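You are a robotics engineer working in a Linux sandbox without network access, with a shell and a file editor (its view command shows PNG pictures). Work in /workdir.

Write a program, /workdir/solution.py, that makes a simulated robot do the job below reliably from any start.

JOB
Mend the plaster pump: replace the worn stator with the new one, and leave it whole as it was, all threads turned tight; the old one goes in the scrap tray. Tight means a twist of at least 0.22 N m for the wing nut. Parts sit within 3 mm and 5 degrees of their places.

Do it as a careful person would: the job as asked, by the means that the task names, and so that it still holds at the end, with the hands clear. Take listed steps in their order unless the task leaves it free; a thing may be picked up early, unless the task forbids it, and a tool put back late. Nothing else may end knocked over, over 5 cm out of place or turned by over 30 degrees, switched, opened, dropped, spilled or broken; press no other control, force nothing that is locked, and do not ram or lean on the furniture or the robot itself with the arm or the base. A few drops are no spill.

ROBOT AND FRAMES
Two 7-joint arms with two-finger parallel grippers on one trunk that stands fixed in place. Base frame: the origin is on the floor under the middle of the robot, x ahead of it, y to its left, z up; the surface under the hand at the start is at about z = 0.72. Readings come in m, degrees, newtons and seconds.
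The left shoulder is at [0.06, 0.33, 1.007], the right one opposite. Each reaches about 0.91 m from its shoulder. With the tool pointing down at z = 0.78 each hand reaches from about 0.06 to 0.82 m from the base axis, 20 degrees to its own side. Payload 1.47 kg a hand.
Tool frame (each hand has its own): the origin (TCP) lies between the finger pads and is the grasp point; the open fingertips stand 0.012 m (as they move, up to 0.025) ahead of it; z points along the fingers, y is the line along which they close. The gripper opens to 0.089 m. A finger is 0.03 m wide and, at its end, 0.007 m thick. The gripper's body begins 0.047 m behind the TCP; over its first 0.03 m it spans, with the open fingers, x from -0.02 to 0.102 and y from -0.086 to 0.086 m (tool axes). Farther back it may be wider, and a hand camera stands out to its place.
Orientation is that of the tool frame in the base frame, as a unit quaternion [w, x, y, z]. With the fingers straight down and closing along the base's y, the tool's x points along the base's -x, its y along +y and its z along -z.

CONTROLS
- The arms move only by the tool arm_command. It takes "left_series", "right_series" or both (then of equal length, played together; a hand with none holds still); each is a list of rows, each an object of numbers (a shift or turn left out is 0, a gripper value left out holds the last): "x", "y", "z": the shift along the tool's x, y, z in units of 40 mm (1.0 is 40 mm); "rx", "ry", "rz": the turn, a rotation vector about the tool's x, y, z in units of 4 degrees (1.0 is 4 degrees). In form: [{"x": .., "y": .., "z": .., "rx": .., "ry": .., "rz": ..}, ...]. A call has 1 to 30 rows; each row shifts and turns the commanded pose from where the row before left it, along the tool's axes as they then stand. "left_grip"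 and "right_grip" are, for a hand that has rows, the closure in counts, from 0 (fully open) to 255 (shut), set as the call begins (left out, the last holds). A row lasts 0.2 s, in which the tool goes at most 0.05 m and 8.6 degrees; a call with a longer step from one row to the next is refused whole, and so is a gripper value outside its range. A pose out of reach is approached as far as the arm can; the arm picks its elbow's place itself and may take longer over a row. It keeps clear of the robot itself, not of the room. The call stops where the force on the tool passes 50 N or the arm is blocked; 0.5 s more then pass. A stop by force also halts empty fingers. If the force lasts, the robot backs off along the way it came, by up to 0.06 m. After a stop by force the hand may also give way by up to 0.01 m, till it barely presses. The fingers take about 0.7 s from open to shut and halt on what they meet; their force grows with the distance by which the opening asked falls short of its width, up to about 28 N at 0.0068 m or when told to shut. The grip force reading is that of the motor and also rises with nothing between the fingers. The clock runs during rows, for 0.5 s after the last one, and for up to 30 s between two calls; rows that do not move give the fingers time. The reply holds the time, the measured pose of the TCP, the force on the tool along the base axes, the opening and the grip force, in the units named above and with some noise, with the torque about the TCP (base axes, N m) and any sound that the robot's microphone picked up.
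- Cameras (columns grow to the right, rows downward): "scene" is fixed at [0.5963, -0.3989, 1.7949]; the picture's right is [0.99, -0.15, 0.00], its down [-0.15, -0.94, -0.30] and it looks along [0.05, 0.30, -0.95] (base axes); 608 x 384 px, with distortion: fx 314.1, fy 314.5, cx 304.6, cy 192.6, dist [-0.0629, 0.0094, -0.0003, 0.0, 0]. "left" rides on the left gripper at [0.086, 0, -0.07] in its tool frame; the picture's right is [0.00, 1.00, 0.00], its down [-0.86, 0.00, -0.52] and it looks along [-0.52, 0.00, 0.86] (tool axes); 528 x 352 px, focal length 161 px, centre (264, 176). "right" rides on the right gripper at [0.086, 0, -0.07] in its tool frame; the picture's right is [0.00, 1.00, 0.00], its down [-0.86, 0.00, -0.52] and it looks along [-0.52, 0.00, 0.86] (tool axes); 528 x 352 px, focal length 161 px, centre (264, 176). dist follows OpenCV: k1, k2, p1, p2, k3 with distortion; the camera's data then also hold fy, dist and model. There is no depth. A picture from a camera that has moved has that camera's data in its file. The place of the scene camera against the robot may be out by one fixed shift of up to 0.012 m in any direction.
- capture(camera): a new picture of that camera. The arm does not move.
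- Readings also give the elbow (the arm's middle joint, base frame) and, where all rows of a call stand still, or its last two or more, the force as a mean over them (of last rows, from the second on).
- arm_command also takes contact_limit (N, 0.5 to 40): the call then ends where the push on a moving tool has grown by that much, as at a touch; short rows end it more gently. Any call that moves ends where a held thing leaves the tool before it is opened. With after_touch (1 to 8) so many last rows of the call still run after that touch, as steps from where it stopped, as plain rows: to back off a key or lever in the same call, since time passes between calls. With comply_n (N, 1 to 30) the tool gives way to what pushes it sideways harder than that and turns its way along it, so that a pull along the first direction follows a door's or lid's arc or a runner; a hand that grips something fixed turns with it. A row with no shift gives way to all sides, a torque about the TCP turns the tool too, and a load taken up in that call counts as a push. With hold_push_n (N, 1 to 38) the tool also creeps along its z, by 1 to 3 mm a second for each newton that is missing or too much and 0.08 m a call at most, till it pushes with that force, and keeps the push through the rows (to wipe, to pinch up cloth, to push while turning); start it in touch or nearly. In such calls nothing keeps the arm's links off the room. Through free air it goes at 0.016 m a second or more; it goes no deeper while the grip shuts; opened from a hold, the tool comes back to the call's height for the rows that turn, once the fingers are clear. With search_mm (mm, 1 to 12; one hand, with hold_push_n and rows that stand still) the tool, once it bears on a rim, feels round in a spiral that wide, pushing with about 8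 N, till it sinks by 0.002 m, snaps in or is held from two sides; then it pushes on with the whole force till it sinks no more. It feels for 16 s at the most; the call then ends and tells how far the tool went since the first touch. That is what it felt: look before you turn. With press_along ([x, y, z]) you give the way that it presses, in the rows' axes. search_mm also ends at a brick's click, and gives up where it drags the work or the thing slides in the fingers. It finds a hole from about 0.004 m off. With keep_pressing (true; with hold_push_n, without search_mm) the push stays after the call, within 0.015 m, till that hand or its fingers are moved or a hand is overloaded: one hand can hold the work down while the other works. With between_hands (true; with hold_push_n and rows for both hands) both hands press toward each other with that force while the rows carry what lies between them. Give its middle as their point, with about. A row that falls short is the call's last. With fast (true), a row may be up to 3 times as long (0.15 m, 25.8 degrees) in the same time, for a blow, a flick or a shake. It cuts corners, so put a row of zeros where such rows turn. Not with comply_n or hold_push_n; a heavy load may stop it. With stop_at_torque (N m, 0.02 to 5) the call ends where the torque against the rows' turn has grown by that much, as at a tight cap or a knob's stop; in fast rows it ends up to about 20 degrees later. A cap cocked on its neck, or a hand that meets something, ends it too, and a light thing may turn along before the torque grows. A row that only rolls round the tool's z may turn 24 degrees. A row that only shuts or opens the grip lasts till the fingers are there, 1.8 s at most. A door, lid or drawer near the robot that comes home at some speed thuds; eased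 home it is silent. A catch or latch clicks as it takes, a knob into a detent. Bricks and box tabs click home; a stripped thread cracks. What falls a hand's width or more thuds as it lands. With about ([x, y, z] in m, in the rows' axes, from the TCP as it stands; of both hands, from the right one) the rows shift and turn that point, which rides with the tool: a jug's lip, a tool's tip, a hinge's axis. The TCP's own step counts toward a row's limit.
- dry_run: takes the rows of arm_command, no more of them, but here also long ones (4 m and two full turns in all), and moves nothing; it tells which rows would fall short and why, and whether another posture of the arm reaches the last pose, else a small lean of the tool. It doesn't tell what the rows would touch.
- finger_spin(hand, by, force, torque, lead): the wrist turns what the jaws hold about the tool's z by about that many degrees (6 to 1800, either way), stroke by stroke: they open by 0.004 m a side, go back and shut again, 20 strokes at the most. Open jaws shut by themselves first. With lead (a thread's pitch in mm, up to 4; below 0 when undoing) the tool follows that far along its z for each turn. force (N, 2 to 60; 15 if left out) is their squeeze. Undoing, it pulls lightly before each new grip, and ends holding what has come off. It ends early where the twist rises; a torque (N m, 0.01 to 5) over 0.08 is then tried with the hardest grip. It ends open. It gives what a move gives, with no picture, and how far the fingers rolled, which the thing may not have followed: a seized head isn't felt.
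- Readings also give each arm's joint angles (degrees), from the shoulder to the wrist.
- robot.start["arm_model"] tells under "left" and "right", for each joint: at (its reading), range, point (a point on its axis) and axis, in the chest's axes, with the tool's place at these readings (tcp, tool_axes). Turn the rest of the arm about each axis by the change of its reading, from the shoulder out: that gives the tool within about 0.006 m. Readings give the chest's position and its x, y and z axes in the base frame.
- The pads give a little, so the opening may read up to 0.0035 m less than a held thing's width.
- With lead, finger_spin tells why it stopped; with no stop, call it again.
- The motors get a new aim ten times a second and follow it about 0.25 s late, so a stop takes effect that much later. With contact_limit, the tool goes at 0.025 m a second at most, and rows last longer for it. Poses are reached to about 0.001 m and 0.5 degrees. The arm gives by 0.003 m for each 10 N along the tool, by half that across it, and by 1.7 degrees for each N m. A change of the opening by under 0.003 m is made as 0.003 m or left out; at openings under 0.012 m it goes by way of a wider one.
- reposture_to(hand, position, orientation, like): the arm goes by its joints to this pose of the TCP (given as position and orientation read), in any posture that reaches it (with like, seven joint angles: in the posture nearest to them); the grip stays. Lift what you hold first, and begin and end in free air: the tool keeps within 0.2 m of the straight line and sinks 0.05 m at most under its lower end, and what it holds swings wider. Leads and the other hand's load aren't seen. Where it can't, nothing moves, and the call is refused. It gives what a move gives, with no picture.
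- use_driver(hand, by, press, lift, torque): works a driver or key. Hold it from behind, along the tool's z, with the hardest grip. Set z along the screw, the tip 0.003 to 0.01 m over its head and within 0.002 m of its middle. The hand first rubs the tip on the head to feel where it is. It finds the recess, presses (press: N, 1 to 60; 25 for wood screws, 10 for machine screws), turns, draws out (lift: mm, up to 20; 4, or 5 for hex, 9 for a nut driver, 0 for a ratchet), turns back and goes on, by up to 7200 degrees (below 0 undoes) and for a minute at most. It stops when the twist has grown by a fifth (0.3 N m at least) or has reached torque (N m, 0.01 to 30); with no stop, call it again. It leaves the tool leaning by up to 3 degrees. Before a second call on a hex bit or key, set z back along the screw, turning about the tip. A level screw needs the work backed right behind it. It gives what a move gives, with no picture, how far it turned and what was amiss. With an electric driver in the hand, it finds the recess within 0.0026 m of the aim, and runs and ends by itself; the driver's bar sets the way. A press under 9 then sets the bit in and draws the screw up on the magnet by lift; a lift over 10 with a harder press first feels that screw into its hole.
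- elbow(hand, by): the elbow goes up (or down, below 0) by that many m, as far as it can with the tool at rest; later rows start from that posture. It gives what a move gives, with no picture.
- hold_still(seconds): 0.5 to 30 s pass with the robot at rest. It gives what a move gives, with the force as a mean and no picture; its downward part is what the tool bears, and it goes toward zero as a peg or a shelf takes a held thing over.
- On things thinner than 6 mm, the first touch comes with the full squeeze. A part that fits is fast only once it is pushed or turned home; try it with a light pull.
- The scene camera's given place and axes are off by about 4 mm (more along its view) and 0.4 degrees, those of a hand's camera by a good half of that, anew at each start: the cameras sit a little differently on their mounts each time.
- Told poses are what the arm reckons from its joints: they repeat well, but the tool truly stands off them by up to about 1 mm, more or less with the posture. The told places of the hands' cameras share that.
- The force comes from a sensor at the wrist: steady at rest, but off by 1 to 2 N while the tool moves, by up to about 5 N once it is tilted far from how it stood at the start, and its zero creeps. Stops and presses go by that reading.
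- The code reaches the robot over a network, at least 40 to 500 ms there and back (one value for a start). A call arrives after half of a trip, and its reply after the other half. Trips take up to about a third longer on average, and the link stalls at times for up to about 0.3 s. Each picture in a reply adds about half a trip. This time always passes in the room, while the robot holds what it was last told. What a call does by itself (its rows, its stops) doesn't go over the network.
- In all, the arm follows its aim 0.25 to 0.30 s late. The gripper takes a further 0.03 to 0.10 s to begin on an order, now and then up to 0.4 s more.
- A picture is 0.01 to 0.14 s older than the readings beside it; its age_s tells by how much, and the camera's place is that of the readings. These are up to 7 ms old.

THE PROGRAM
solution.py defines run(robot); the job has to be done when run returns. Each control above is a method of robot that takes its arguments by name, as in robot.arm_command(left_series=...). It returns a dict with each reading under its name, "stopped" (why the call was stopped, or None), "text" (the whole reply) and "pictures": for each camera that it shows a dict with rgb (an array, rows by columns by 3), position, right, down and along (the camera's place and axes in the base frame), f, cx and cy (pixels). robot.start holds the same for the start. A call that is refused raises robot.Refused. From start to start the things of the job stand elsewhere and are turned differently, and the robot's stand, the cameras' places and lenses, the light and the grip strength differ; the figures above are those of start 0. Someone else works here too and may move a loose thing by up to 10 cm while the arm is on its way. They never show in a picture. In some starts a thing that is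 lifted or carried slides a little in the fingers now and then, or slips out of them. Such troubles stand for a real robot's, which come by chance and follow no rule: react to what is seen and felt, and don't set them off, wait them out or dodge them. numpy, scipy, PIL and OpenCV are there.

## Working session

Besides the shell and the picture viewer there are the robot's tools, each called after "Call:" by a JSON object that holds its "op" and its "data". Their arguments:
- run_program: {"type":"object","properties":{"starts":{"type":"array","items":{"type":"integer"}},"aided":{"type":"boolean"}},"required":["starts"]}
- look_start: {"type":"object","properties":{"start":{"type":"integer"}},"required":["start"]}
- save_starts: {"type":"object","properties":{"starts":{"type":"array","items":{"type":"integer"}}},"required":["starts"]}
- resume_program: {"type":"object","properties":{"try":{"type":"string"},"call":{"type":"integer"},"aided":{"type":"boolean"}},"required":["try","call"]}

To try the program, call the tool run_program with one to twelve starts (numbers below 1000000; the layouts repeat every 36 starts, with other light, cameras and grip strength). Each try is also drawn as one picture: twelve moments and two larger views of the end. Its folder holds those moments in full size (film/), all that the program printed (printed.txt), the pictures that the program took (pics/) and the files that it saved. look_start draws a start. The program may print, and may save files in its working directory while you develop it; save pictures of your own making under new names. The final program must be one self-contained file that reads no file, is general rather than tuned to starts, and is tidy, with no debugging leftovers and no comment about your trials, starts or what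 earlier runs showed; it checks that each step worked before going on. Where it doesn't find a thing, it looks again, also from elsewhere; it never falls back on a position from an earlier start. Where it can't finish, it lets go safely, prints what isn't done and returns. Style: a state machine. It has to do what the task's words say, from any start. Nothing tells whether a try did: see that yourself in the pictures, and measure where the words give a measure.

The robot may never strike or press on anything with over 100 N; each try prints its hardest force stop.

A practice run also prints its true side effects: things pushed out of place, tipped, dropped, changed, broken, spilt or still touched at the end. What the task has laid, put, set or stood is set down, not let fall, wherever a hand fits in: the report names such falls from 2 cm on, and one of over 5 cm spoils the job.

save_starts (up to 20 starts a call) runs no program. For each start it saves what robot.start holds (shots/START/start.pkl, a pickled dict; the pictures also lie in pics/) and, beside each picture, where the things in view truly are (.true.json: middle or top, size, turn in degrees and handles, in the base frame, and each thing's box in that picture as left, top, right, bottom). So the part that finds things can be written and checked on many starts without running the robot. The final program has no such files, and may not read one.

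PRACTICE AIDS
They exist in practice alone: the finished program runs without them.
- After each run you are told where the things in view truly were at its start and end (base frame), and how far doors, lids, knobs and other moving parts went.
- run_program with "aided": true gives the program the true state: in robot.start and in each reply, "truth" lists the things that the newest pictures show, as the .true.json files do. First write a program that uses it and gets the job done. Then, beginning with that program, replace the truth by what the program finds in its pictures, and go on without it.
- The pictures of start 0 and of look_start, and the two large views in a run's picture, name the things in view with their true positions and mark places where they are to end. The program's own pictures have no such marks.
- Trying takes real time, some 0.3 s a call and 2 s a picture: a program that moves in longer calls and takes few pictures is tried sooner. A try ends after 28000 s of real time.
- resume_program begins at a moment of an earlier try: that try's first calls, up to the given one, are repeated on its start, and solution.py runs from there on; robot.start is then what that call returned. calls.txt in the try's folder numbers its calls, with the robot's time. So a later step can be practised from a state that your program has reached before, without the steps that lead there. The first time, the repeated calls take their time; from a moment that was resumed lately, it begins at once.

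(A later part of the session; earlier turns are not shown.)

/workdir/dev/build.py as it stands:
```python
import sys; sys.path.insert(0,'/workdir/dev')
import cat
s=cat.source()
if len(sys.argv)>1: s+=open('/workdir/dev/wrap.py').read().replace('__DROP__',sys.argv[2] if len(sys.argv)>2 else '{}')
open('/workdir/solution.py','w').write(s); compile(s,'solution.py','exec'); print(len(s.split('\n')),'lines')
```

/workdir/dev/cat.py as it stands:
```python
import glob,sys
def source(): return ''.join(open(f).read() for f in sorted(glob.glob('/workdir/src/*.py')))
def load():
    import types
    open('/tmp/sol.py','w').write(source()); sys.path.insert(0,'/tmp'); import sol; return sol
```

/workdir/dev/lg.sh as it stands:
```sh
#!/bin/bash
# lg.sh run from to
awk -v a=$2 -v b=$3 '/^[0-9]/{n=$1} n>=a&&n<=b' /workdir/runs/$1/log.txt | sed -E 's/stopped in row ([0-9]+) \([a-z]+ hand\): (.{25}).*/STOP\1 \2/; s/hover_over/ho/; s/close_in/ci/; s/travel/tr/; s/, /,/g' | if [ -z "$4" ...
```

```bash
cd /workdir; dev/lg.sh 024_start112 205 300 | grep -v 'scan/roll\|pause' | cut -c1-170; cd dev; OMP_NUM_THREADS=1 python3 t_dbg.py 024_start112:258 0.3
```

```text
205 t615 scrap_stator/pick/ci r13 [0.6573,-0.1417,0.8308] h-30.3 l15 F [-0.3,1.0,0.9] T-0.04 o0.0743   
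      # {'worn ': [([0.657,-0.142,0.796],-45.0,0)]}
207 t619 scrap_stator/pick/feel r7 [0.6578,-0.142,0.8606] h-30.3 l15 F [0.2,1.0,-3.6] T-0.07 o0.0483   
      # {'worn ': [([0.658,-0.142,0.825],-45.0,0)]}
209 t621 scrap_stator/tr r17 [0.6573,-0.1424,0.9594] h-30.3 l15 F [-0.3,1.0,0.5] T-0.05 o0.0000  STOP4 the held thing left the t
      # {'worn ': [([0.657,-0.141,0.796],-45.0,0)]}
!!! scrap_stator: the part slipped out of the fingers
211 t624 recover/back_off r1 [0.6551,-0.1406,0.9696] h-30.2 l15 F [-0.4,1.0,0.4] T-0.04 o0.0239   
212 t627 look_for_part/find/scan/tr r15 [0.6571,-0.1429,0.9704] h-102.6 l0 F [-0.1,1.1,0.3] T-0.01 o0.0239   
214 look_for_part/find/scan/look PIC
216 look_for_part/find/scan/look PIC
218 look_for_part/find/scan/look PIC
219 t654 scrap_stator/pick/ci/tr r29 [0.6445,-0.1315,0.8887] h-37.8 l15 F [-0.4,1.1,0.4] T-0.05 o0.0888   
220 scrap_stator/pick/ci/look PIC
221 t656 scrap_stator/pick/ci/align r1 [0.6446,-0.1318,0.8894] h-37.8 l15 F [-0.4,1.3,0.7] T-0.05 o0.0888   
222 t659 scrap_stator/pick/ci r12 [0.6575,-0.1412,0.8314] h-37.8 l15 F [-0.4,0.9,0.7] T-0.04 o0.0735   
224 t662 scrap_stator/pick/feel r7 [0.6565,-0.1411,0.8612] h-37.8 l15 F [-0.4,1.1,-3.5] T-0.04 o0.0491   
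      # {'worn ': [([0.657,-0.141,0.801],-47.0,0)]}
      # {'worn ': [([0.657,-0.141,0.802],-47.0,0)]}
226 t668 scrap_stator/tr r18 [0.4928,-0.0104,0.9083] h24.4 l15 F [-0.2,0.8,-3.4] T-0.06 o0.0491   
      # {'worn ': [([0.493,-0.01,0.848],15.0,0)]}
227 scrap_stator/look PIC
      # {'worn ': [([0.493,-0.011,0.848],15.0,0)]}
228 t670 scrap_stator/put_down/tr r6 [0.4936,-0.0105,0.8536] h24.3 l15 F [-0.4,0.8,-3.5] T-0.05 o0.0491   
      # {'worn ': [([0.493,-0.011,0.794],15.0,0)]}
229 scrap_stator/put_down/measure_load/look PIC
      # {'worn ': [([0.493,-0.01,0.793],15.0,0)]}
230 t672 scrap_stator/put_down/align r1 [0.4922,-0.0113,0.8624] h24.4 l16 F [-0.1,0.7,-3.7] T-0.05 o0.0491   
      # {'worn ': [([0.493,-0.011,0.802],15.0,0)]}
231 t676 scrap_stator/put_down/feel r28 [0.4927,-0.0108,0.834] h24.4 l16 F [-0.5,1.0,-1.9] T-0.07 o0.0491  STOP17 the force on the tool cha
      # {'worn ': [([0.493,-0.011,0.774],15.0,0)]}
      # {'worn ': [([0.493,-0.01,0.774],15.0,0)]}
233 t679 scrap_stator/put_down/let_go/back_off r4 [0.4772,-0.0179,0.8913] h24.4 l16 F [-0.2,0.7,0.6] T-0.04 o0.0729   
234 scrap_stator/look PIC
235 t683 fit_stator/fit/pick/ci/tr r13 [0.779,-0.211,0.857] h30.1 l30 F [-0.2,1.1,0.8] T-0.10 o0.0729   
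236 fit_stator/fit/pick/ci/look PIC
237 t684 fit_stator/fit/pick/ci/align r1 [0.7789,-0.211,0.8572] h30.1 l30 F [-0.3,1.0,0.9] T-0.09 o0.0729   
238 t685 fit_stator/fit/pick/ci/align r1 [0.7801,-0.2114,0.8566] h30.0 l30 F [-0.3,0.7,0.5] T-0.10 o0.0729   
239 t688 fit_stator/fit/pick/ci r12 [0.8057,-0.196,0.8046] h30.0 l30 F [-0.3,1.2,0.8] T-0.12 o0.0729   
      # {'new s': [([0.805,-0.196,0.77],-66.0,0)]}
241 t692 fit_stator/fit/pick/feel r7 [0.8059,-0.1957,0.8348] h30.0 l30 F [-0.3,1.1,-3.4] T-0.11 o0.0496   
      # {'new s': [([0.806,-0.196,0.8],-66.0,0)]}
243 fit_stator/fit/over_seat/measure_load/look PIC
!!! inject new stator 3 20
244 t699 fit_stator/fit/over_seat/tr r20 [0.798,-0.2015,0.9705] h30.1 l30 F [-0.2,1.2,0.6] T-0.10 o0.0000  INJECTED DROP 
      # {'new s': [([0.841,-0.13,0.745],-28.0,90)]}
!!! fit_stator: the part slipped out of the fingers
246 t701 recover/back_off r1 [0.798,-0.2016,0.9705] h30.1 l30 F [-0.1,1.4,0.6] T-0.11 o0.0239   
247 t706 look_for_part/find/scan/tr r21 [0.6804,-0.2223,0.9706] h129.7 l0 F [0.0,1.0,0.3] T-0.02 o0.0239   
249 look_for_part/find/scan/look PIC
251 look_for_part/find/scan/look PIC
253 look_for_part/find/scan/look PIC
254 t731 look_for_part/find/scan/tr r6 [0.6633,-0.1469,0.9702] h-103.3 l0 F [0.0,1.0,0.3] T-0.01 o0.0888   
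256 look_for_part/find/scan/look PIC
258 look_for_part/find/scan/look PIC
260 look_for_part/find/scan/look PIC
261 t758 stand_up/pick/ci/tr r20 [0.804,-0.2006,0.9703] h62.1 l55 F [0.7,1.0,-0.7] T0.00 o0.0888   
262 t765 stand_up/pick/ci/tr r30 [0.8033,-0.2006,0.8208] h62.1 l55 F [0.9,1.2,-0.6] T0.00 o0.0888   
263 t767 stand_up/pick/ci/tr r7 [0.8036,-0.2005,0.7862] h62.1 l55 F [0.7,1.3,-0.5] T-0.01 o0.0888   
264 stand_up/pick/ci/look PIC
265 t769 stand_up/pick/ci/align r1 [0.8037,-0.2007,0.7867] h62.1 l55 F [0.9,1.2,-0.6] T0.01 o0.0888   
266 t770 stand_up/pick/ci/align r1 [0.8049,-0.2,0.787] h62.7 l55 F [0.8,1.1,-0.5] T0.02 o0.0888   
267 t773 stand_up/pick/ci r12 [0.8272,-0.1561,0.7524] h62.7 l55 F [1.2,1.2,-1.1] T0.05 o0.0735   
      # {'new s': [([0.84,-0.13,0.744],-28.0,90)]}
269 t776 stand_up/pick/feel r7 [0.8274,-0.1566,0.7818] h62.6 l55 F [0.7,1.2,-4.7] T0.00 o0.0483   
      # {'new s': [([0.84,-0.13,0.773],-26.0,91)]}
      # {'new s': [([0.841,-0.13,0.773],-26.0,91)]}
271 t785 stand_up/park/put_down/tr r30 [0.6584,-0.3281,0.8743] h-48.7 l28 F [1.1,1.1,-4.5] T0.09 o0.0483   
      # {'new s': [([0.655,-0.324,0.844],-95.0,174)]}
272 t787 stand_up/park/put_down/tr r5 [0.6452,-0.3432,0.8593] h-57.6 l35 F [1.3,0.5,-0.8] T0.11 o0.0000  STOP5 the held thing left the t
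      # {'new s': [([0.642,-0.334,0.771],-102.0,178)]}
!!! stand_up: the part slipped out of the fingers
      # {'new s': [([0.643,-0.335,0.77],-102.0,180)]}
274 t789 recover/back_off r3 [0.6566,-0.3627,0.8918] h-57.6 l35 F [1.4,0.7,-0.6] T0.12 o0.0239   
275 t794 look_for_part/find/scan/tr r18 [0.6413,-0.337,0.9702] h-120.7 l0 F [0.0,0.7,0.4] T-0.01 o0.0239   
277 look_for_part/find/scan/look PIC
279 look_for_part/find/scan/look PIC
281 look_for_part/find/scan/look PIC
282 t821 fit_stator/fit/pick/ci/tr r21 [0.6434,-0.3345,0.8651] h5.3 l0 F [0.3,0.8,0.4] T0.00 o0.0888   
283 fit_stator/fit/pick/ci/look PIC
284 t822 fit_stator/fit/pick/ci/align r1 [0.6431,-0.3346,0.865] h5.3 l0 F [0.1,0.7,0.5] T0.00 o0.0888   
285 t823 fit_stator/fit/pick/ci/align r1 [0.6431,-0.3346,0.8649] h5.3 l0 F [0.2,0.8,0.4] T-0.01 o0.0888   
286 t827 fit_stator/fit/pick/ci r13 [0.6433,-0.3345,0.8049] h5.3 l0 F [0.2,0.9,-0.1] T0.00 o0.0735   
288 t830 fit_stator/fit/pick/feel r7 [0.6434,-0.3347,0.8349] h5.3 l0 F [0.3,1.0,-4.0] T-0.01 o0.0487   
      # {'new s': [([0.644,-0.335,0.8],-102.0,180)]}
290 fit_stator/fit/over_seat/measure_load/look PIC
291 t836 fit_stator/fit/over_seat/tr r17 [0.657,-0.1423,0.9469] h20.0 l0 F [0.2,1.0,-3.6] T-0.01 o0.0487   
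      # {'new s': [([0.657,-0.142,0.912],-87.0,180)]}
292 fit_stator/fit/over_seat/measure_load/look PIC
293 t838 fit_stator/fit/over_seat/tr r4 [0.6568,-0.1422,0.9468] h20.0 l0 F [0.0,1.0,-3.9] T-0.01 o0.0487   
294 t839 fit_stator/fit/over_seat/tr r3 [0.6572,-0.1417,0.9343] h20.0 l0 F [0.2,0.9,-4.2] T-0.01 o0.0487   
      # {'new s': [([0.657,-0.142,0.9],-87.0,180)]}
295 t840 fit_stator/fit/over_seat/tr/align r1 [0.6573,-0.1416,0.9347] h20.0 l0 F [0.1,1.0,-4.0] T-0.01 o0.0487   
      # {'new s': [([0.658,-0.142,0.9],-87.0,180)]}
296 t841 fit_stator/fit/over_seat/tr/align r1 [0.6559,-0.1415,0.9342] h20.6 l0 F [0.0,1.0,-4.0] T-0.01 o0.0487   
      # {'new s': [([0.657,-0.141,0.9],-86.0,179)]}
297 t848 fit_stator/fit/push_home/feel r29 [0.6571,-0.141,0.8301] h20.6 l0 F [-0.1,1.3,-1.8] T-0.02 o0.0483  STOP29 the force on the tool cha
      # {'new s': [([0.657,-0.141,0.796],-85.0,180)]}
298 fit_stator/fit/push_home/measure_load/look PIC
300 t851 fit_stator/fit/push_home/let_go/back_off r3 [0.6558,-0.141,0.8903] h20.6 l0 F [-0.2,1.2,0.3] T-0.02 o0.0733   
[258, 260, 277] new stator dict_keys([(0.841, -0.13, 0.745), (0.643, -0.335, 0.77)]) [ 0.64741541 -0.20664513  1.04229464]
 spot [ 0.831 -0.135  0.72 ]
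   kept 0
 spot [ 0.851 -0.095  0.72 ]
   kept 0
 spot [ 0.827 -0.179  0.72 ]
   kept 0
 spot [ 0.647 -0.323  0.72 ]
   kept 0
 spot [ 0.875 -0.135  0.72 ]
   kept 0
 spot [ 0.787 -0.147  0.72 ]
   kept 0
-> None
```

View /tmp/a.png

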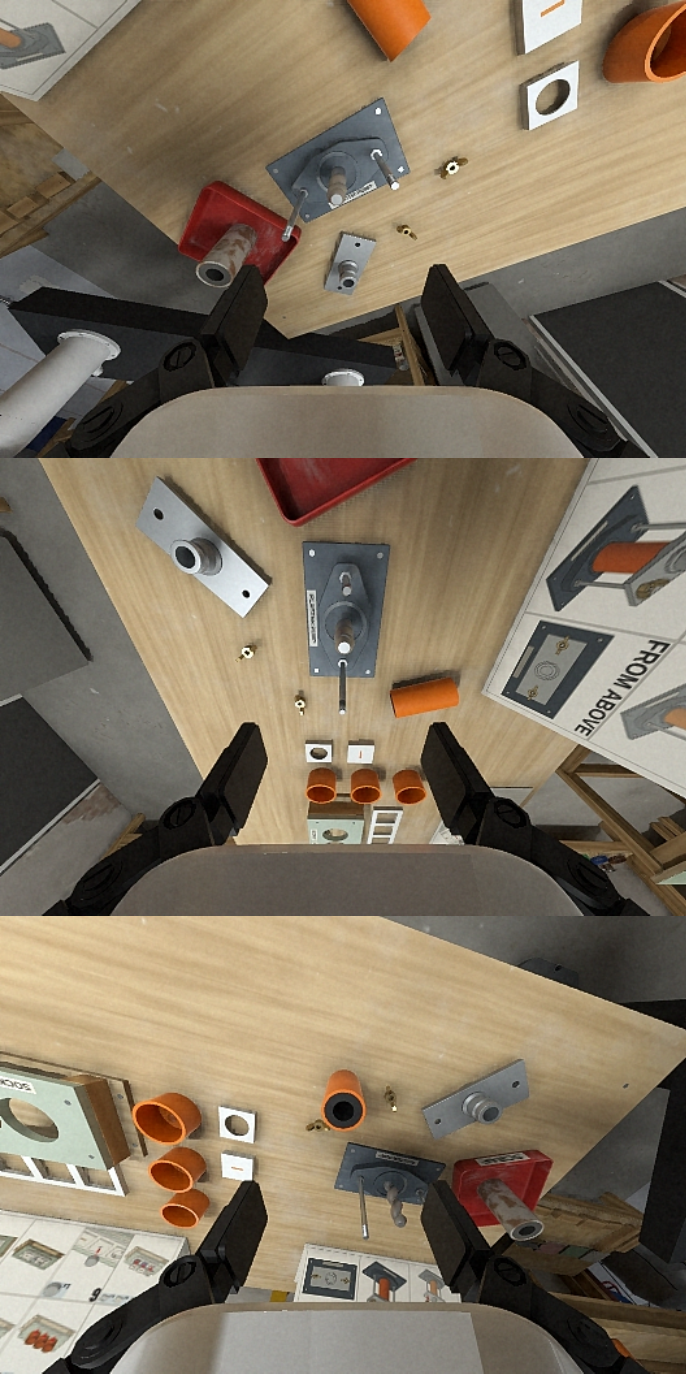

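```bash
cd /workdir; cp -r src dev/src_v35; python3 dev/build.py dev "{'wing nut':0.45,'new stator':0.4,'worn stator':0.3,'flange':0.4,'shift':0.1}"
```

```text
1996 lines
```

Call:
{"op": "run_program", "data": {"starts": [129,132,133,135,136,137,138,139,140,141,142,143], "aided": true}}

```text
start 129: the program ran to its end; ended at 1249 s after 426 calls; force stops 0; side effects: none; picture: runs/028_start129/film.png
truly, at the start (base frame, m): new stator middle [0.686, 0.382, 0.77], turned -123.0 degrees; outlet flange middle [0.615, 0.265, 0.869], turned 0.0 degrees; wing nut middle [0.557, 0.265, 0.867], turned 0.0 degrees; wing nut middle [0.673, 0.265, 0.867], turned 0.0 degrees; worn stator middle [0.615, 0.265, 0.796], turned 0.0 degrees; worm scrap top [0.411, 0.155, 0.724], turned 29.0 degrees; scrap tray middle [0.411, 0.155, 0.737], turned 29.0 degrees; pump leaflet middle [0.598, 0.664, 0.853], turned 1.0 degrees
truly, at the end (base frame, m): new stator middle [0.616, 0.264, 0.796], turned -122.0 degrees; outlet flange middle [0.614, 0.265, 0.869], turned 0.0 degrees; wing nut middle [0.557, 0.265, 0.867], turned 50.0 degrees; wing nut middle [0.673, 0.265, 0.867], turned -140.0 degrees; worn stator middle [0.406, 0.156, 0.774], turned 15.0 degrees; worm scrap top [0.411, 0.155, 0.724], turned 29.0 degrees
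[100 t298] inject flange 9 17
[100 t306] lift_flange: the part slipped out of the fingers
[218 t633] start_nut: the wing nut is not where it was
[297 t898] inject wing nut 3 30
[297 t904] start_nut: the part slipped out of the fingers
[380 t1169] nut tightened to 0.34 N m
[390 t1188] nut tightened to 0.45 N m
[399 t1204] nut tightened to 0.39 N m
[408 t1221] nut tightened to 0.54 N m
[420 t1249] the pump is mended
calls 420 pics 44 clock 1248.7 real 2456

start 132: the program ran to its end; ended at 1392 s after 498 calls; force stops 0; side effects: none; picture: runs/028_start132/film.png
truly, at the start (base frame, m): new stator middle [0.539, 0.359, 0.77], turned 114.0 degrees; outlet flange middle [0.515, 0.465, 0.869], turned 0.0 degrees; wing nut middle [0.457, 0.465, 0.867], turned 0.0 degrees; wing nut middle [0.573, 0.465, 0.867], turned 0.0 degrees; worn stator middle [0.515, 0.465, 0.796], turned 0.0 degrees; worm scrap top [0.275, 0.469, 0.724], turned -3.0 degrees; scrap tray middle [0.275, 0.469, 0.737], turned -3.0 degrees; pump leaflet middle [0.574, 0.739, 0.853], turned 17.0 degrees
truly, at the end (base frame, m): new stator middle [0.516, 0.464, 0.796], turned 174.0 degrees; outlet flange middle [0.516, 0.465, 0.869], turned 180.0 degrees; wing nut middle [0.457, 0.465, 0.867], turned 76.0 degrees; wing nut middle [0.573, 0.465, 0.867], turned 60.0 degrees; worn stator middle [0.273, 0.47, 0.774], turned 120.0 degrees; worm scrap top [0.275, 0.469, 0.724], turned -3.0 degrees
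[84 t255] unscrew_nut: the part slipped out of the fingers
[102 t319] stand_up: the part slipped out of the fingers
[136 t423] lift_flange: the part slipped in the fingers
[137 t426] recover: the part slipped out of the fingers
[195 t562] inject flange 8 16
[195 t569] fit_flange: the part slipped out of the fingers
[215 t638] fit_flange: the part slipped in the fingers
[254 t715] start_nut: the wing nut was not caught by the fingers
[263 t730] inject shift wing nut 0.052
[267 t773] start_nut: the wing nut is not where it was
[285 t834] inject wing nut 10 24
[285 t842] start_nut: the part slipped out of the fingers
[452 t1320] nut tightened to 0.38 N m
[462 t1337] nut tightened to 0.49 N m
[471 t1352] nut tightened to 0.42 N m
[480 t1367] nut tightened to 0.51 N m
[492 t1392] the pump is mended
calls 492 pics 61 clock 1391.7 real 2615

start 133: the program ran to its end; ended at 1097 s after 439 calls; force stops 0; side effects: none; picture: runs/028_start133/film.png
truly, at the start (base frame, m): new stator middle [0.785, -0.08, 0.77], turned -2.0 degrees; outlet flange middle [0.658, -0.141, 0.869], turned -45.0 degrees; wing nut middle [0.617, -0.1, 0.867], turned -45.0 degrees; wing nut middle [0.699, -0.182, 0.867], turned -45.0 degrees; worn stator middle [0.658, -0.141, 0.796], turned -45.0 degrees; worm scrap top [0.598, 0.067, 0.724], turned -57.0 degrees
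truly, at the end (base frame, m): new stator middle [0.658, -0.141, 0.796], turned 166.0 degrees; outlet flange middle [0.657, -0.141, 0.869], turned -45.0 degrees; wing nut middle [0.617, -0.1, 0.867], turned 86.0 degrees; wing nut middle [0.699, -0.182, 0.867], turned 55.0 degrees; worn stator middle [0.622, 0.064, 0.774], turned -63.0 degrees; worm scrap top [0.598, 0.067, 0.724], turned -57.0 degrees; caulking gun trigger middle [0.405, 0.616, 0.845], turned to -0.0 degrees (shut 0.0, open 24.0)
truly, parts that move: caulking gun trigger turns from 0 (shut) to 24 (open) degrees: -0 at the start, -0 to -0 on the way, -0 at the end
[115 t295] inject worn stator 8 18
[115 t301] scrap_stator: the part slipped out of the fingers
[158 t408] fit_stator: the new stator is not where it was
[177 t464] inject new stator 11 20
[177 t471] fit_stator: the part slipped out of the fingers
[223 t571] inject shift flange 0.045
[225 t574] fit_flange: the flange is not where it was
[244 t635] fit_flange: the part slipped out of the fingers
[393 t1028] nut tightened to 0.36 N m
[403 t1043] nut tightened to 0.54 N m
[412 t1057] nut tightened to 0.38 N m
[421 t1070] nut tightened to 0.59 N m
[433 t1096] the pump is mended
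calls 433 pics 52 clock 1096.5 real 2163

start 135: the program ran to its end; ended at 1029 s after 408 calls; force stops 0; side effects: none; picture: runs/028_start135/film.png
truly, at the start (base frame, m): new stator middle [0.492, 0.459, 0.77], turned -74.0 degrees; outlet flange middle [0.565, 0.365, 0.869], turned 0.0 degrees; wing nut middle [0.507, 0.365, 0.867], turned 0.0 degrees; wing nut middle [0.623, 0.365, 0.867], turned 0.0 degrees; worn stator middle [0.565, 0.365, 0.796], turned 0.0 degrees; worm scrap top [0.351, 0.344, 0.724], turned -8.0 degrees; scrap tray middle [0.351, 0.344, 0.737], turned -8.0 degrees
truly, at the end (base frame, m): new stator middle [0.565, 0.365, 0.796], turned 85.0 degrees; outlet flange middle [0.564, 0.365, 0.869], turned 1.0 degrees; wing nut middle [0.507, 0.365, 0.867], turned 65.0 degrees; wing nut middle [0.623, 0.365, 0.867], turned 50.0 degrees; worn stator middle [0.348, 0.346, 0.774], turned -60.0 degrees; worm scrap top [0.351, 0.344, 0.724], turned -8.0 degrees
[135 t349] inject new stator 6 22
[135 t356] fit_stator: the part slipped out of the fingers
[216 t545] inject flange 5 16
[216 t552] fit_flange: the part slipped out of the fingers
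[363 t961] nut tightened to 0.35 N m
[373 t977] nut tightened to 0.43 N m
[381 t991] nut tightened to 0.42 N m
[390 t1006] nut tightened to 0.50 N m
[402 t1029] the pump is mended
calls 402 pics 42 clock 1029.3 real 2074

start 136: the program ran to its end; ended at 771 s after 250 calls; force stops 0; side effects: gang switch cover was pushed out of place; picture: runs/028_start136/film.png
truly, at the start (base frame, m): new stator middle [0.75, -0.298, 0.77], turned 27.0 degrees; outlet flange middle [0.658, -0.141, 0.869], turned -45.0 degrees; wing nut middle [0.617, -0.1, 0.867], turned -45.0 degrees; wing nut middle [0.699, -0.182, 0.867], turned -45.0 degrees; worn stator middle [0.658, -0.141, 0.796], turned -45.0 degrees; worm scrap top [0.497, -0.027, 0.724], turned -41.0 degrees; scrap tray middle [0.497, -0.027, 0.737], turned -41.0 degrees
truly, at the end (base frame, m): new stator middle [0.915, -0.281, 0.745], turned -153.0 degrees; outlet flange middle [0.623, -0.389, 0.747], turned -30.0 degrees; wing nut middle [0.605, -0.264, 0.731], turned -90.0 degrees; wing nut middle [0.517, -0.247, 0.731], turned 30.0 degrees; worn stator middle [0.496, -0.026, 0.774], turned 45.0 degrees; worm scrap top [0.497, -0.027, 0.724], turned -41.0 degrees; socket cover middle [0.802, -0.386, 0.727], turned -70.0 degrees; wall box middle [0.895, -0.435, 0.743], turned -45.0 degrees; switch rocker middle [0.96, -0.257, 0.727], turned -63.0 degrees; wall box middle [0.967, -0.362, 0.743], turned -45.0 degrees; scrap tray middle [0.497, -0.027, 0.737], turned -41.0 degrees; wall box middle [1.039, -0.29, 0.743], turned -45.0 degrees
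truly, parts that move: caulking gun trigger turns from 0 (shut) to 24 (open) degrees: -0 at the start, -0 to -0 on the way, -0 at the end
[51 t148] unscrew_nut: the part slipped out of the fingers
[143 t403] fit_stator: the part slipped out of the fingers
[159 t443] stand_up: the new stator lies where the hand cannot get at it
[167 t468] stand_up: the new stator lies where the hand cannot get at it
[177 t513] stand_up: the new stator is not where it was
[185 t526] stand_up: the new stator lies where the hand cannot get at it
[196 t583] stand_up: the new stator is not where it was
[204 t596] stand_up: the new stator lies where the hand cannot get at it
[212 t625] stand_up: the new stator lies where the hand cannot get at it
[222 t670] stand_up: the new stator is not where it was
[230 t683] stand_up: the new stator lies where the hand cannot get at it
[241 t738] stand_up: the new stator is not where it was
[249 t750] stand_up: the new stator lies where the hand cannot get at it
[249 t750] not done: new stator fitted, flange on, nuts tight
calls 250 pics 56 clock 770.4 real 1534

start 137: the program ran to its end; ended at 918 s after 352 calls; force stops 0; side effects: none; picture: runs/028_start137/film.png
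truly, at the start (base frame, m): new stator middle [0.59, -0.264, 0.77], turned 130.0 degrees; outlet flange middle [0.658, -0.141, 0.869], turned -45.0 degrees; wing nut middle [0.617, -0.1, 0.867], turned -45.0 degrees; wing nut middle [0.699, -0.182, 0.867], turned -45.0 degrees; worn stator middle [0.658, -0.141, 0.796], turned -45.0 degrees; worm scrap top [0.441, -0.071, 0.724], turned -40.0 degrees; scrap tray middle [0.441, -0.071, 0.737], turned -40.0 degrees
truly, at the end (base frame, m): new stator middle [0.657, -0.142, 0.796], turned 176.0 degrees; outlet flange middle [0.658, -0.141, 0.869], turned -45.0 degrees; wing nut middle [0.617, -0.1, 0.867], turned 86.0 degrees; wing nut middle [0.699, -0.182, 0.867], turned 54.0 degrees; worn stator middle [0.438, -0.071, 0.774], turned -15.0 degrees; worm scrap top [0.441, -0.071, 0.724], turned -40.0 degrees; caulking gun trigger middle [0.405, 0.616, 0.845], turned to -0.0 degrees (shut 0.0, open 24.0)
truly, parts that move: caulking gun trigger turns from 0 (shut) to 24 (open) degrees: -0 at the start, -0 to -0 on the way, -0 at the end
[47 t132] inject wing nut 9 17
[47 t140] unscrew_nut: the part slipped out of the fingers
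[159 t424] inject flange 2 17
[159 t430] fit_flange: the part slipped out of the fingers
[306 t841] nut tightened to 0.34 N m
[316 t858] nut tightened to 0.56 N m
[325 t874] nut tightened to 0.36 N m
[334 t889] nut tightened to 0.56 N m
[346 t918] the pump is mended
calls 346 pics 32 clock 917.5 real 1869

start 138: the program ran to its end; ended at 976 s after 396 calls; force stops 0; side effects: none; picture: runs/028_start138/film.png
truly, at the start (base frame, m): new stator middle [0.713, -0.001, 0.77], turned 52.0 degrees; outlet flange middle [0.658, -0.141, 0.869], turned -45.0 degrees; wing nut middle [0.617, -0.1, 0.867], turned -45.0 degrees; wing nut middle [0.699, -0.182, 0.867], turned -45.0 degrees; worn stator middle [0.658, -0.141, 0.796], turned -45.0 degrees; worm scrap top [0.478, 0.001, 0.724], turned -50.0 degrees; scrap tray middle [0.478, 0.001, 0.737], turned -50.0 degrees
truly, at the end (base frame, m): new stator middle [0.657, -0.141, 0.796], turned -9.0 degrees; outlet flange middle [0.658, -0.141, 0.869], turned -45.0 degrees; wing nut middle [0.617, -0.1, 0.867], turned -93.0 degrees; wing nut middle [0.699, -0.182, 0.867], turned 55.0 degrees; worn stator middle [0.476, 0.004, 0.774], turned 45.0 degrees; worm scrap top [0.478, 0.001, 0.724], turned -50.0 degrees; caulking gun trigger middle [0.405, 0.616, 0.845], turned to -0.0 degrees (shut 0.0, open 24.0)
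truly, parts that move: caulking gun trigger turns from 0 (shut) to 24 (open) degrees: -0 at the start, -0 to -0 on the way, -0 at the end
[47 t120] inject wing nut 5 30
[47 t128] unscrew_nut: the part slipped out of the fingers
[87 t261] inject wing nut 5 27
[87 t267] unscrew_nut: the part slipped out of the fingers
[350 t910] nut tightened to 0.41 N m
[360 t925] nut tightened to 0.49 N m
[369 t938] nut tightened to 0.41 N m
[378 t950] nut tightened to 0.58 N m
[390 t976] the pump is mended
calls 390 pics 39 clock 976.0 real 1947

start 139: the program ran to its end; ended at 867 s after 346 calls; force stops 0; side effects: none; picture: runs/028_start139/film.png
truly, at the start (base frame, m): new stator middle [0.768, 0.107, 0.77], turned -67.0 degrees; outlet flange middle [0.615, 0.215, 0.869], turned 0.0 degrees; wing nut middle [0.557, 0.215, 0.867], turned 0.0 degrees; wing nut middle [0.673, 0.215, 0.867], turned 0.0 degrees; worn stator middle [0.615, 0.215, 0.796], turned 0.0 degrees; worm scrap top [0.408, 0.228, 0.724], turned 7.0 degrees; scrap tray middle [0.408, 0.228, 0.737], turned 7.0 degrees
truly, at the end (base frame, m): new stator middle [0.615, 0.215, 0.796], turned -52.0 degrees; outlet flange middle [0.615, 0.214, 0.869], turned 0.0 degrees; wing nut middle [0.557, 0.215, 0.867], turned -132.0 degrees; wing nut middle [0.673, 0.215, 0.867], turned 35.0 degrees; worn stator middle [0.407, 0.23, 0.774], turned -45.0 degrees; worm scrap top [0.408, 0.228, 0.724], turned 7.0 degrees
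[96 t271] inject wing nut 9 14
[96 t278] unscrew_nut: the part slipped out of the fingers
[115 t337] inject flange 11 16
[115 t344] lift_flange: the part slipped out of the fingers
[300 t803] nut tightened to 0.36 N m
[310 t818] nut tightened to 0.44 N m
[319 t831] nut tightened to 0.40 N m
[328 t844] nut tightened to 0.57 N m
[340 t867] the pump is mended
calls 340 pics 29 clock 867.4 real 1793

start 140: the program ran to its end; ended at 945 s after 383 calls; force stops 0; side effects: none; picture: runs/028_start140/film.png
truly, at the start (base frame, m): new stator middle [0.652, 0.305, 0.77], turned 162.0 degrees; outlet flange middle [0.615, 0.415, 0.869], turned 0.0 degrees; wing nut middle [0.557, 0.415, 0.867], turned 0.0 degrees; wing nut middle [0.673, 0.415, 0.867], turned 0.0 degrees; worn stator middle [0.615, 0.415, 0.796], turned 0.0 degrees; worm scrap top [0.376, 0.454, 0.724], turned -2.0 degrees; scrap tray middle [0.376, 0.454, 0.737], turned -2.0 degrees; pump leaflet middle [0.645, 0.745, 0.853], turned 11.0 degrees
truly, at the end (base frame, m): new stator middle [0.615, 0.415, 0.796], turned -153.0 degrees; outlet flange middle [0.616, 0.415, 0.869], turned 180.0 degrees; wing nut middle [0.557, 0.415, 0.867], turned 68.0 degrees; wing nut middle [0.673, 0.415, 0.867], turned 52.0 degrees; worn stator middle [0.372, 0.454, 0.774], turned -45.0 degrees; worm scrap top [0.376, 0.454, 0.724], turned -2.0 degrees
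[156 t362] inject flange 4 16
[156 t368] fit_flange: the part slipped out of the fingers
[165 t379] inject shift flange 0.03
[167 t416] fit_flange: the flange is not where it was
[205 t503] inject wing nut 7 30
[205 t509] start_nut: the part slipped out of the fingers
[337 t879] nut tightened to 0.42 N m
[347 t894] nut tightened to 0.52 N m
[356 t908] nut tightened to 0.47 N m
[365 t921] nut tightened to 0.58 N m
[377 t945] the pump is mended
calls 377 pics 37 clock 944.9 real 1868

start 141: the program ran to its end; ended at 908 s after 376 calls; force stops 0; side effects: none; picture: runs/028_start141/film.png
truly, at the start (base frame, m): new stator middle [0.547, -0.189, 0.77], turned -141.0 degrees; outlet flange middle [0.658, -0.141, 0.869], turned -45.0 degrees; wing nut middle [0.617, -0.1, 0.867], turned -45.0 degrees; wing nut middle [0.699, -0.182, 0.867], turned -45.0 degrees; worn stator middle [0.658, -0.141, 0.796], turned -45.0 degrees; worm scrap top [0.51, 0.029, 0.724], turned -38.0 degrees; scrap tray middle [0.51, 0.029, 0.737], turned -38.0 degrees
truly, at the end (base frame, m): new stator middle [0.657, -0.141, 0.796], turned -66.0 degrees; outlet flange middle [0.658, -0.141, 0.869], turned -45.0 degrees; wing nut middle [0.617, -0.1, 0.867], turned 85.0 degrees; wing nut middle [0.699, -0.182, 0.867], turned 55.0 degrees; worn stator middle [0.507, 0.035, 0.749], turned 140.0 degrees; worm scrap top [0.511, 0.03, 0.724], turned -37.0 degrees; caulking gun trigger middle [0.405, 0.616, 0.845], turned to -0.0 degrees (shut 0.0, open 24.0)
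truly, parts that move: caulking gun trigger turns from 0 (shut) to 24 (open) degrees: -0 at the start, -0 to -0 on the way, -0 at the end
[100 t266] inject flange 13 23
[100 t275] lift_flange: the part slipped out of the fingers
[118 t331] inject worn stator 8 20
[118 t337] scrap_stator: the part slipped out of the fingers
[140 t396] scrap_stator: the worn stator was not reached: the fingers met something
[326 t833] nut tightened to 0.38 N m
[336 t848] nut tightened to 0.47 N m
[349 t867] nut tightened to 0.45 N m
[358 t881] nut tightened to 0.57 N m
[370 t908] the pump is mended
calls 370 pics 34 clock 907.7 real 1841

start 142: the program ran to its end; ended at 1009 s after 379 calls; force stops 0; side effects: none; picture: runs/028_start142/film.png
truly, at the start (base frame, m): new stator middle [0.741, -0.07, 0.77], turned 133.0 degrees; outlet flange middle [0.658, -0.212, 0.869], turned -45.0 degrees; wing nut middle [0.617, -0.171, 0.867], turned -45.0 degrees; wing nut middle [0.699, -0.253, 0.867], turned -45.0 degrees; worn stator middle [0.658, -0.212, 0.796], turned -45.0 degrees; worm scrap top [0.436, -0.12, 0.724], turned -29.0 degrees
truly, at the end (base frame, m): new stator middle [0.657, -0.211, 0.796], turned 75.0 degrees; outlet flange middle [0.658, -0.212, 0.869], turned -44.0 degrees; wing nut middle [0.617, -0.171, 0.867], turned 78.0 degrees; wing nut middle [0.699, -0.253, 0.867], turned -131.0 degrees; worn stator middle [0.435, -0.118, 0.774], turned -30.0 degrees; worm scrap top [0.436, -0.12, 0.724], turned -29.0 degrees; caulking gun trigger middle [0.405, 0.545, 0.845], turned to -0.0 degrees (shut 0.0, open 24.0); caulking gun middle [0.465, 0.521, 0.846], turned -45.0 degrees
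truly, parts that move: caulking gun trigger turns from 0 (shut) to 24 (open) degrees: -0 at the start, -0 to -0 on the way, -0 at the end
[85 t252] inject wing nut 19 30
[85 t262] unscrew_nut: the part slipped out of the fingers
[104 t325] inject flange 2 16
[104 t332] lift_flange: the part slipped out of the fingers
[235 t651] inject shift wing nut 0.069
[238 t663] start_nut: the wing nut is not where it was
[331 t931] nut tightened to 0.39 N m
[341 t948] nut tightened to 0.49 N m
[352 t966] nut tightened to 0.42 N m
[361 t981] nut tightened to 0.59 N m
[373 t1009] the pump is mended
calls 373 pics 37 clock 1009.2 real 2008

start 143: the program ran to its end; ended at 1667 s after 621 calls; force stops 0; side effects: worm worn was dropped, not set down; picture: runs/028_start143/film.png
truly, at the start (base frame, m): new stator middle [0.568, -0.217, 0.77], turned -153.0 degrees; outlet flange middle [0.658, -0.141, 0.869], turned -45.0 degrees; wing nut middle [0.617, -0.1, 0.867], turned -45.0 degrees; wing nut middle [0.699, -0.182, 0.867], turned -45.0 degrees; worn stator middle [0.658, -0.141, 0.796], turned -45.0 degrees; worm scrap top [0.429, -0.036, 0.724], turned -44.0 degrees; scrap tray middle [0.429, -0.036, 0.737], turned -44.0 degrees
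truly, at the end (base frame, m): new stator middle [0.568, -0.217, 0.77], turned -153.0 degrees; outlet flange middle [0.641, -0.37, 0.747], turned 0.0 degrees; wing nut middle [0.633, 0.035, 0.731], turned 54.0 degrees; wing nut middle [0.624, -0.287, 0.731], turned 178.0 degrees; worn stator middle [0.294, 0.039, 0.028], turned -75.0 degrees; worm scrap top [0.308, 0.091, 0.004], turned -75.0 degrees; caulking gun trigger middle [0.405, 0.616, 0.845], turned to -0.0 degrees (shut 0.0, open 24.0); caulking gun middle [0.464, 0.592, 0.846], turned -45.0 degrees
truly, parts that move: caulking gun trigger turns from 0 (shut) to 24 (open) degrees: -0 at the start, -0 to -0 on the way, -0 at the end
[84 t247] inject wing nut 5 27
[84 t254] unscrew_nut: the part slipped out of the fingers
[110 t333] look_for_part: the arm does not get there
[163 t474] inject worn stator 12 24
[163 t482] scrap_stator: the part slipped out of the fingers
[179 t524] inject shift worn stator 0.051
[181 t546] scrap_stator: the worn stator is not where it was
[199 t602] scrap_stator: the worn stator was not reached: the fingers met something
[222 t672] scrap_stator: the arm does not get there
[243 t720] scrap_stator: the arm does not get there
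[264 t769] scrap_stator: the arm does not get there
[285 t821] scrap_stator: the arm does not get there
[306 t872] scrap_stator: the arm does not get there
[327 t923] scrap_stator: the arm does not get there
[348 t974] scrap_stator: the arm does not get there
[369 t1024] scrap_stator: the arm does not get there
[390 t1076] scrap_stator: the arm does not get there
[411 t1126] scrap_stator: the arm does not get there
[440 t1200] scrap_stator: the worn stator does not come free
[459 t1249] scrap_stator: the worn stator does not come free
[478 t1299] scrap_stator: the worn stator does not come free
[497 t1349] scrap_stator: the worn stator does not come free
[516 t1399] scrap_stator: the worn stator does not come free
[541 t1469] scrap_stator: the arm does not get there
[562 t1524] scrap_stator: the arm does not get there
[583 t1573] scrap_stator: the arm does not get there
[590 t1595] recover: the arm was stopped (stopped in row 3 (right hand): the held thing left the tool; the commanded pose is now the measured one)
[609 t1637] scrap_stator: the arm does not get there
[609 t1637] not done: worn stator in the tray, new stator fitted, flange on, nuts tight
calls 615 pics 85 clock 1666.7 real 3329
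```

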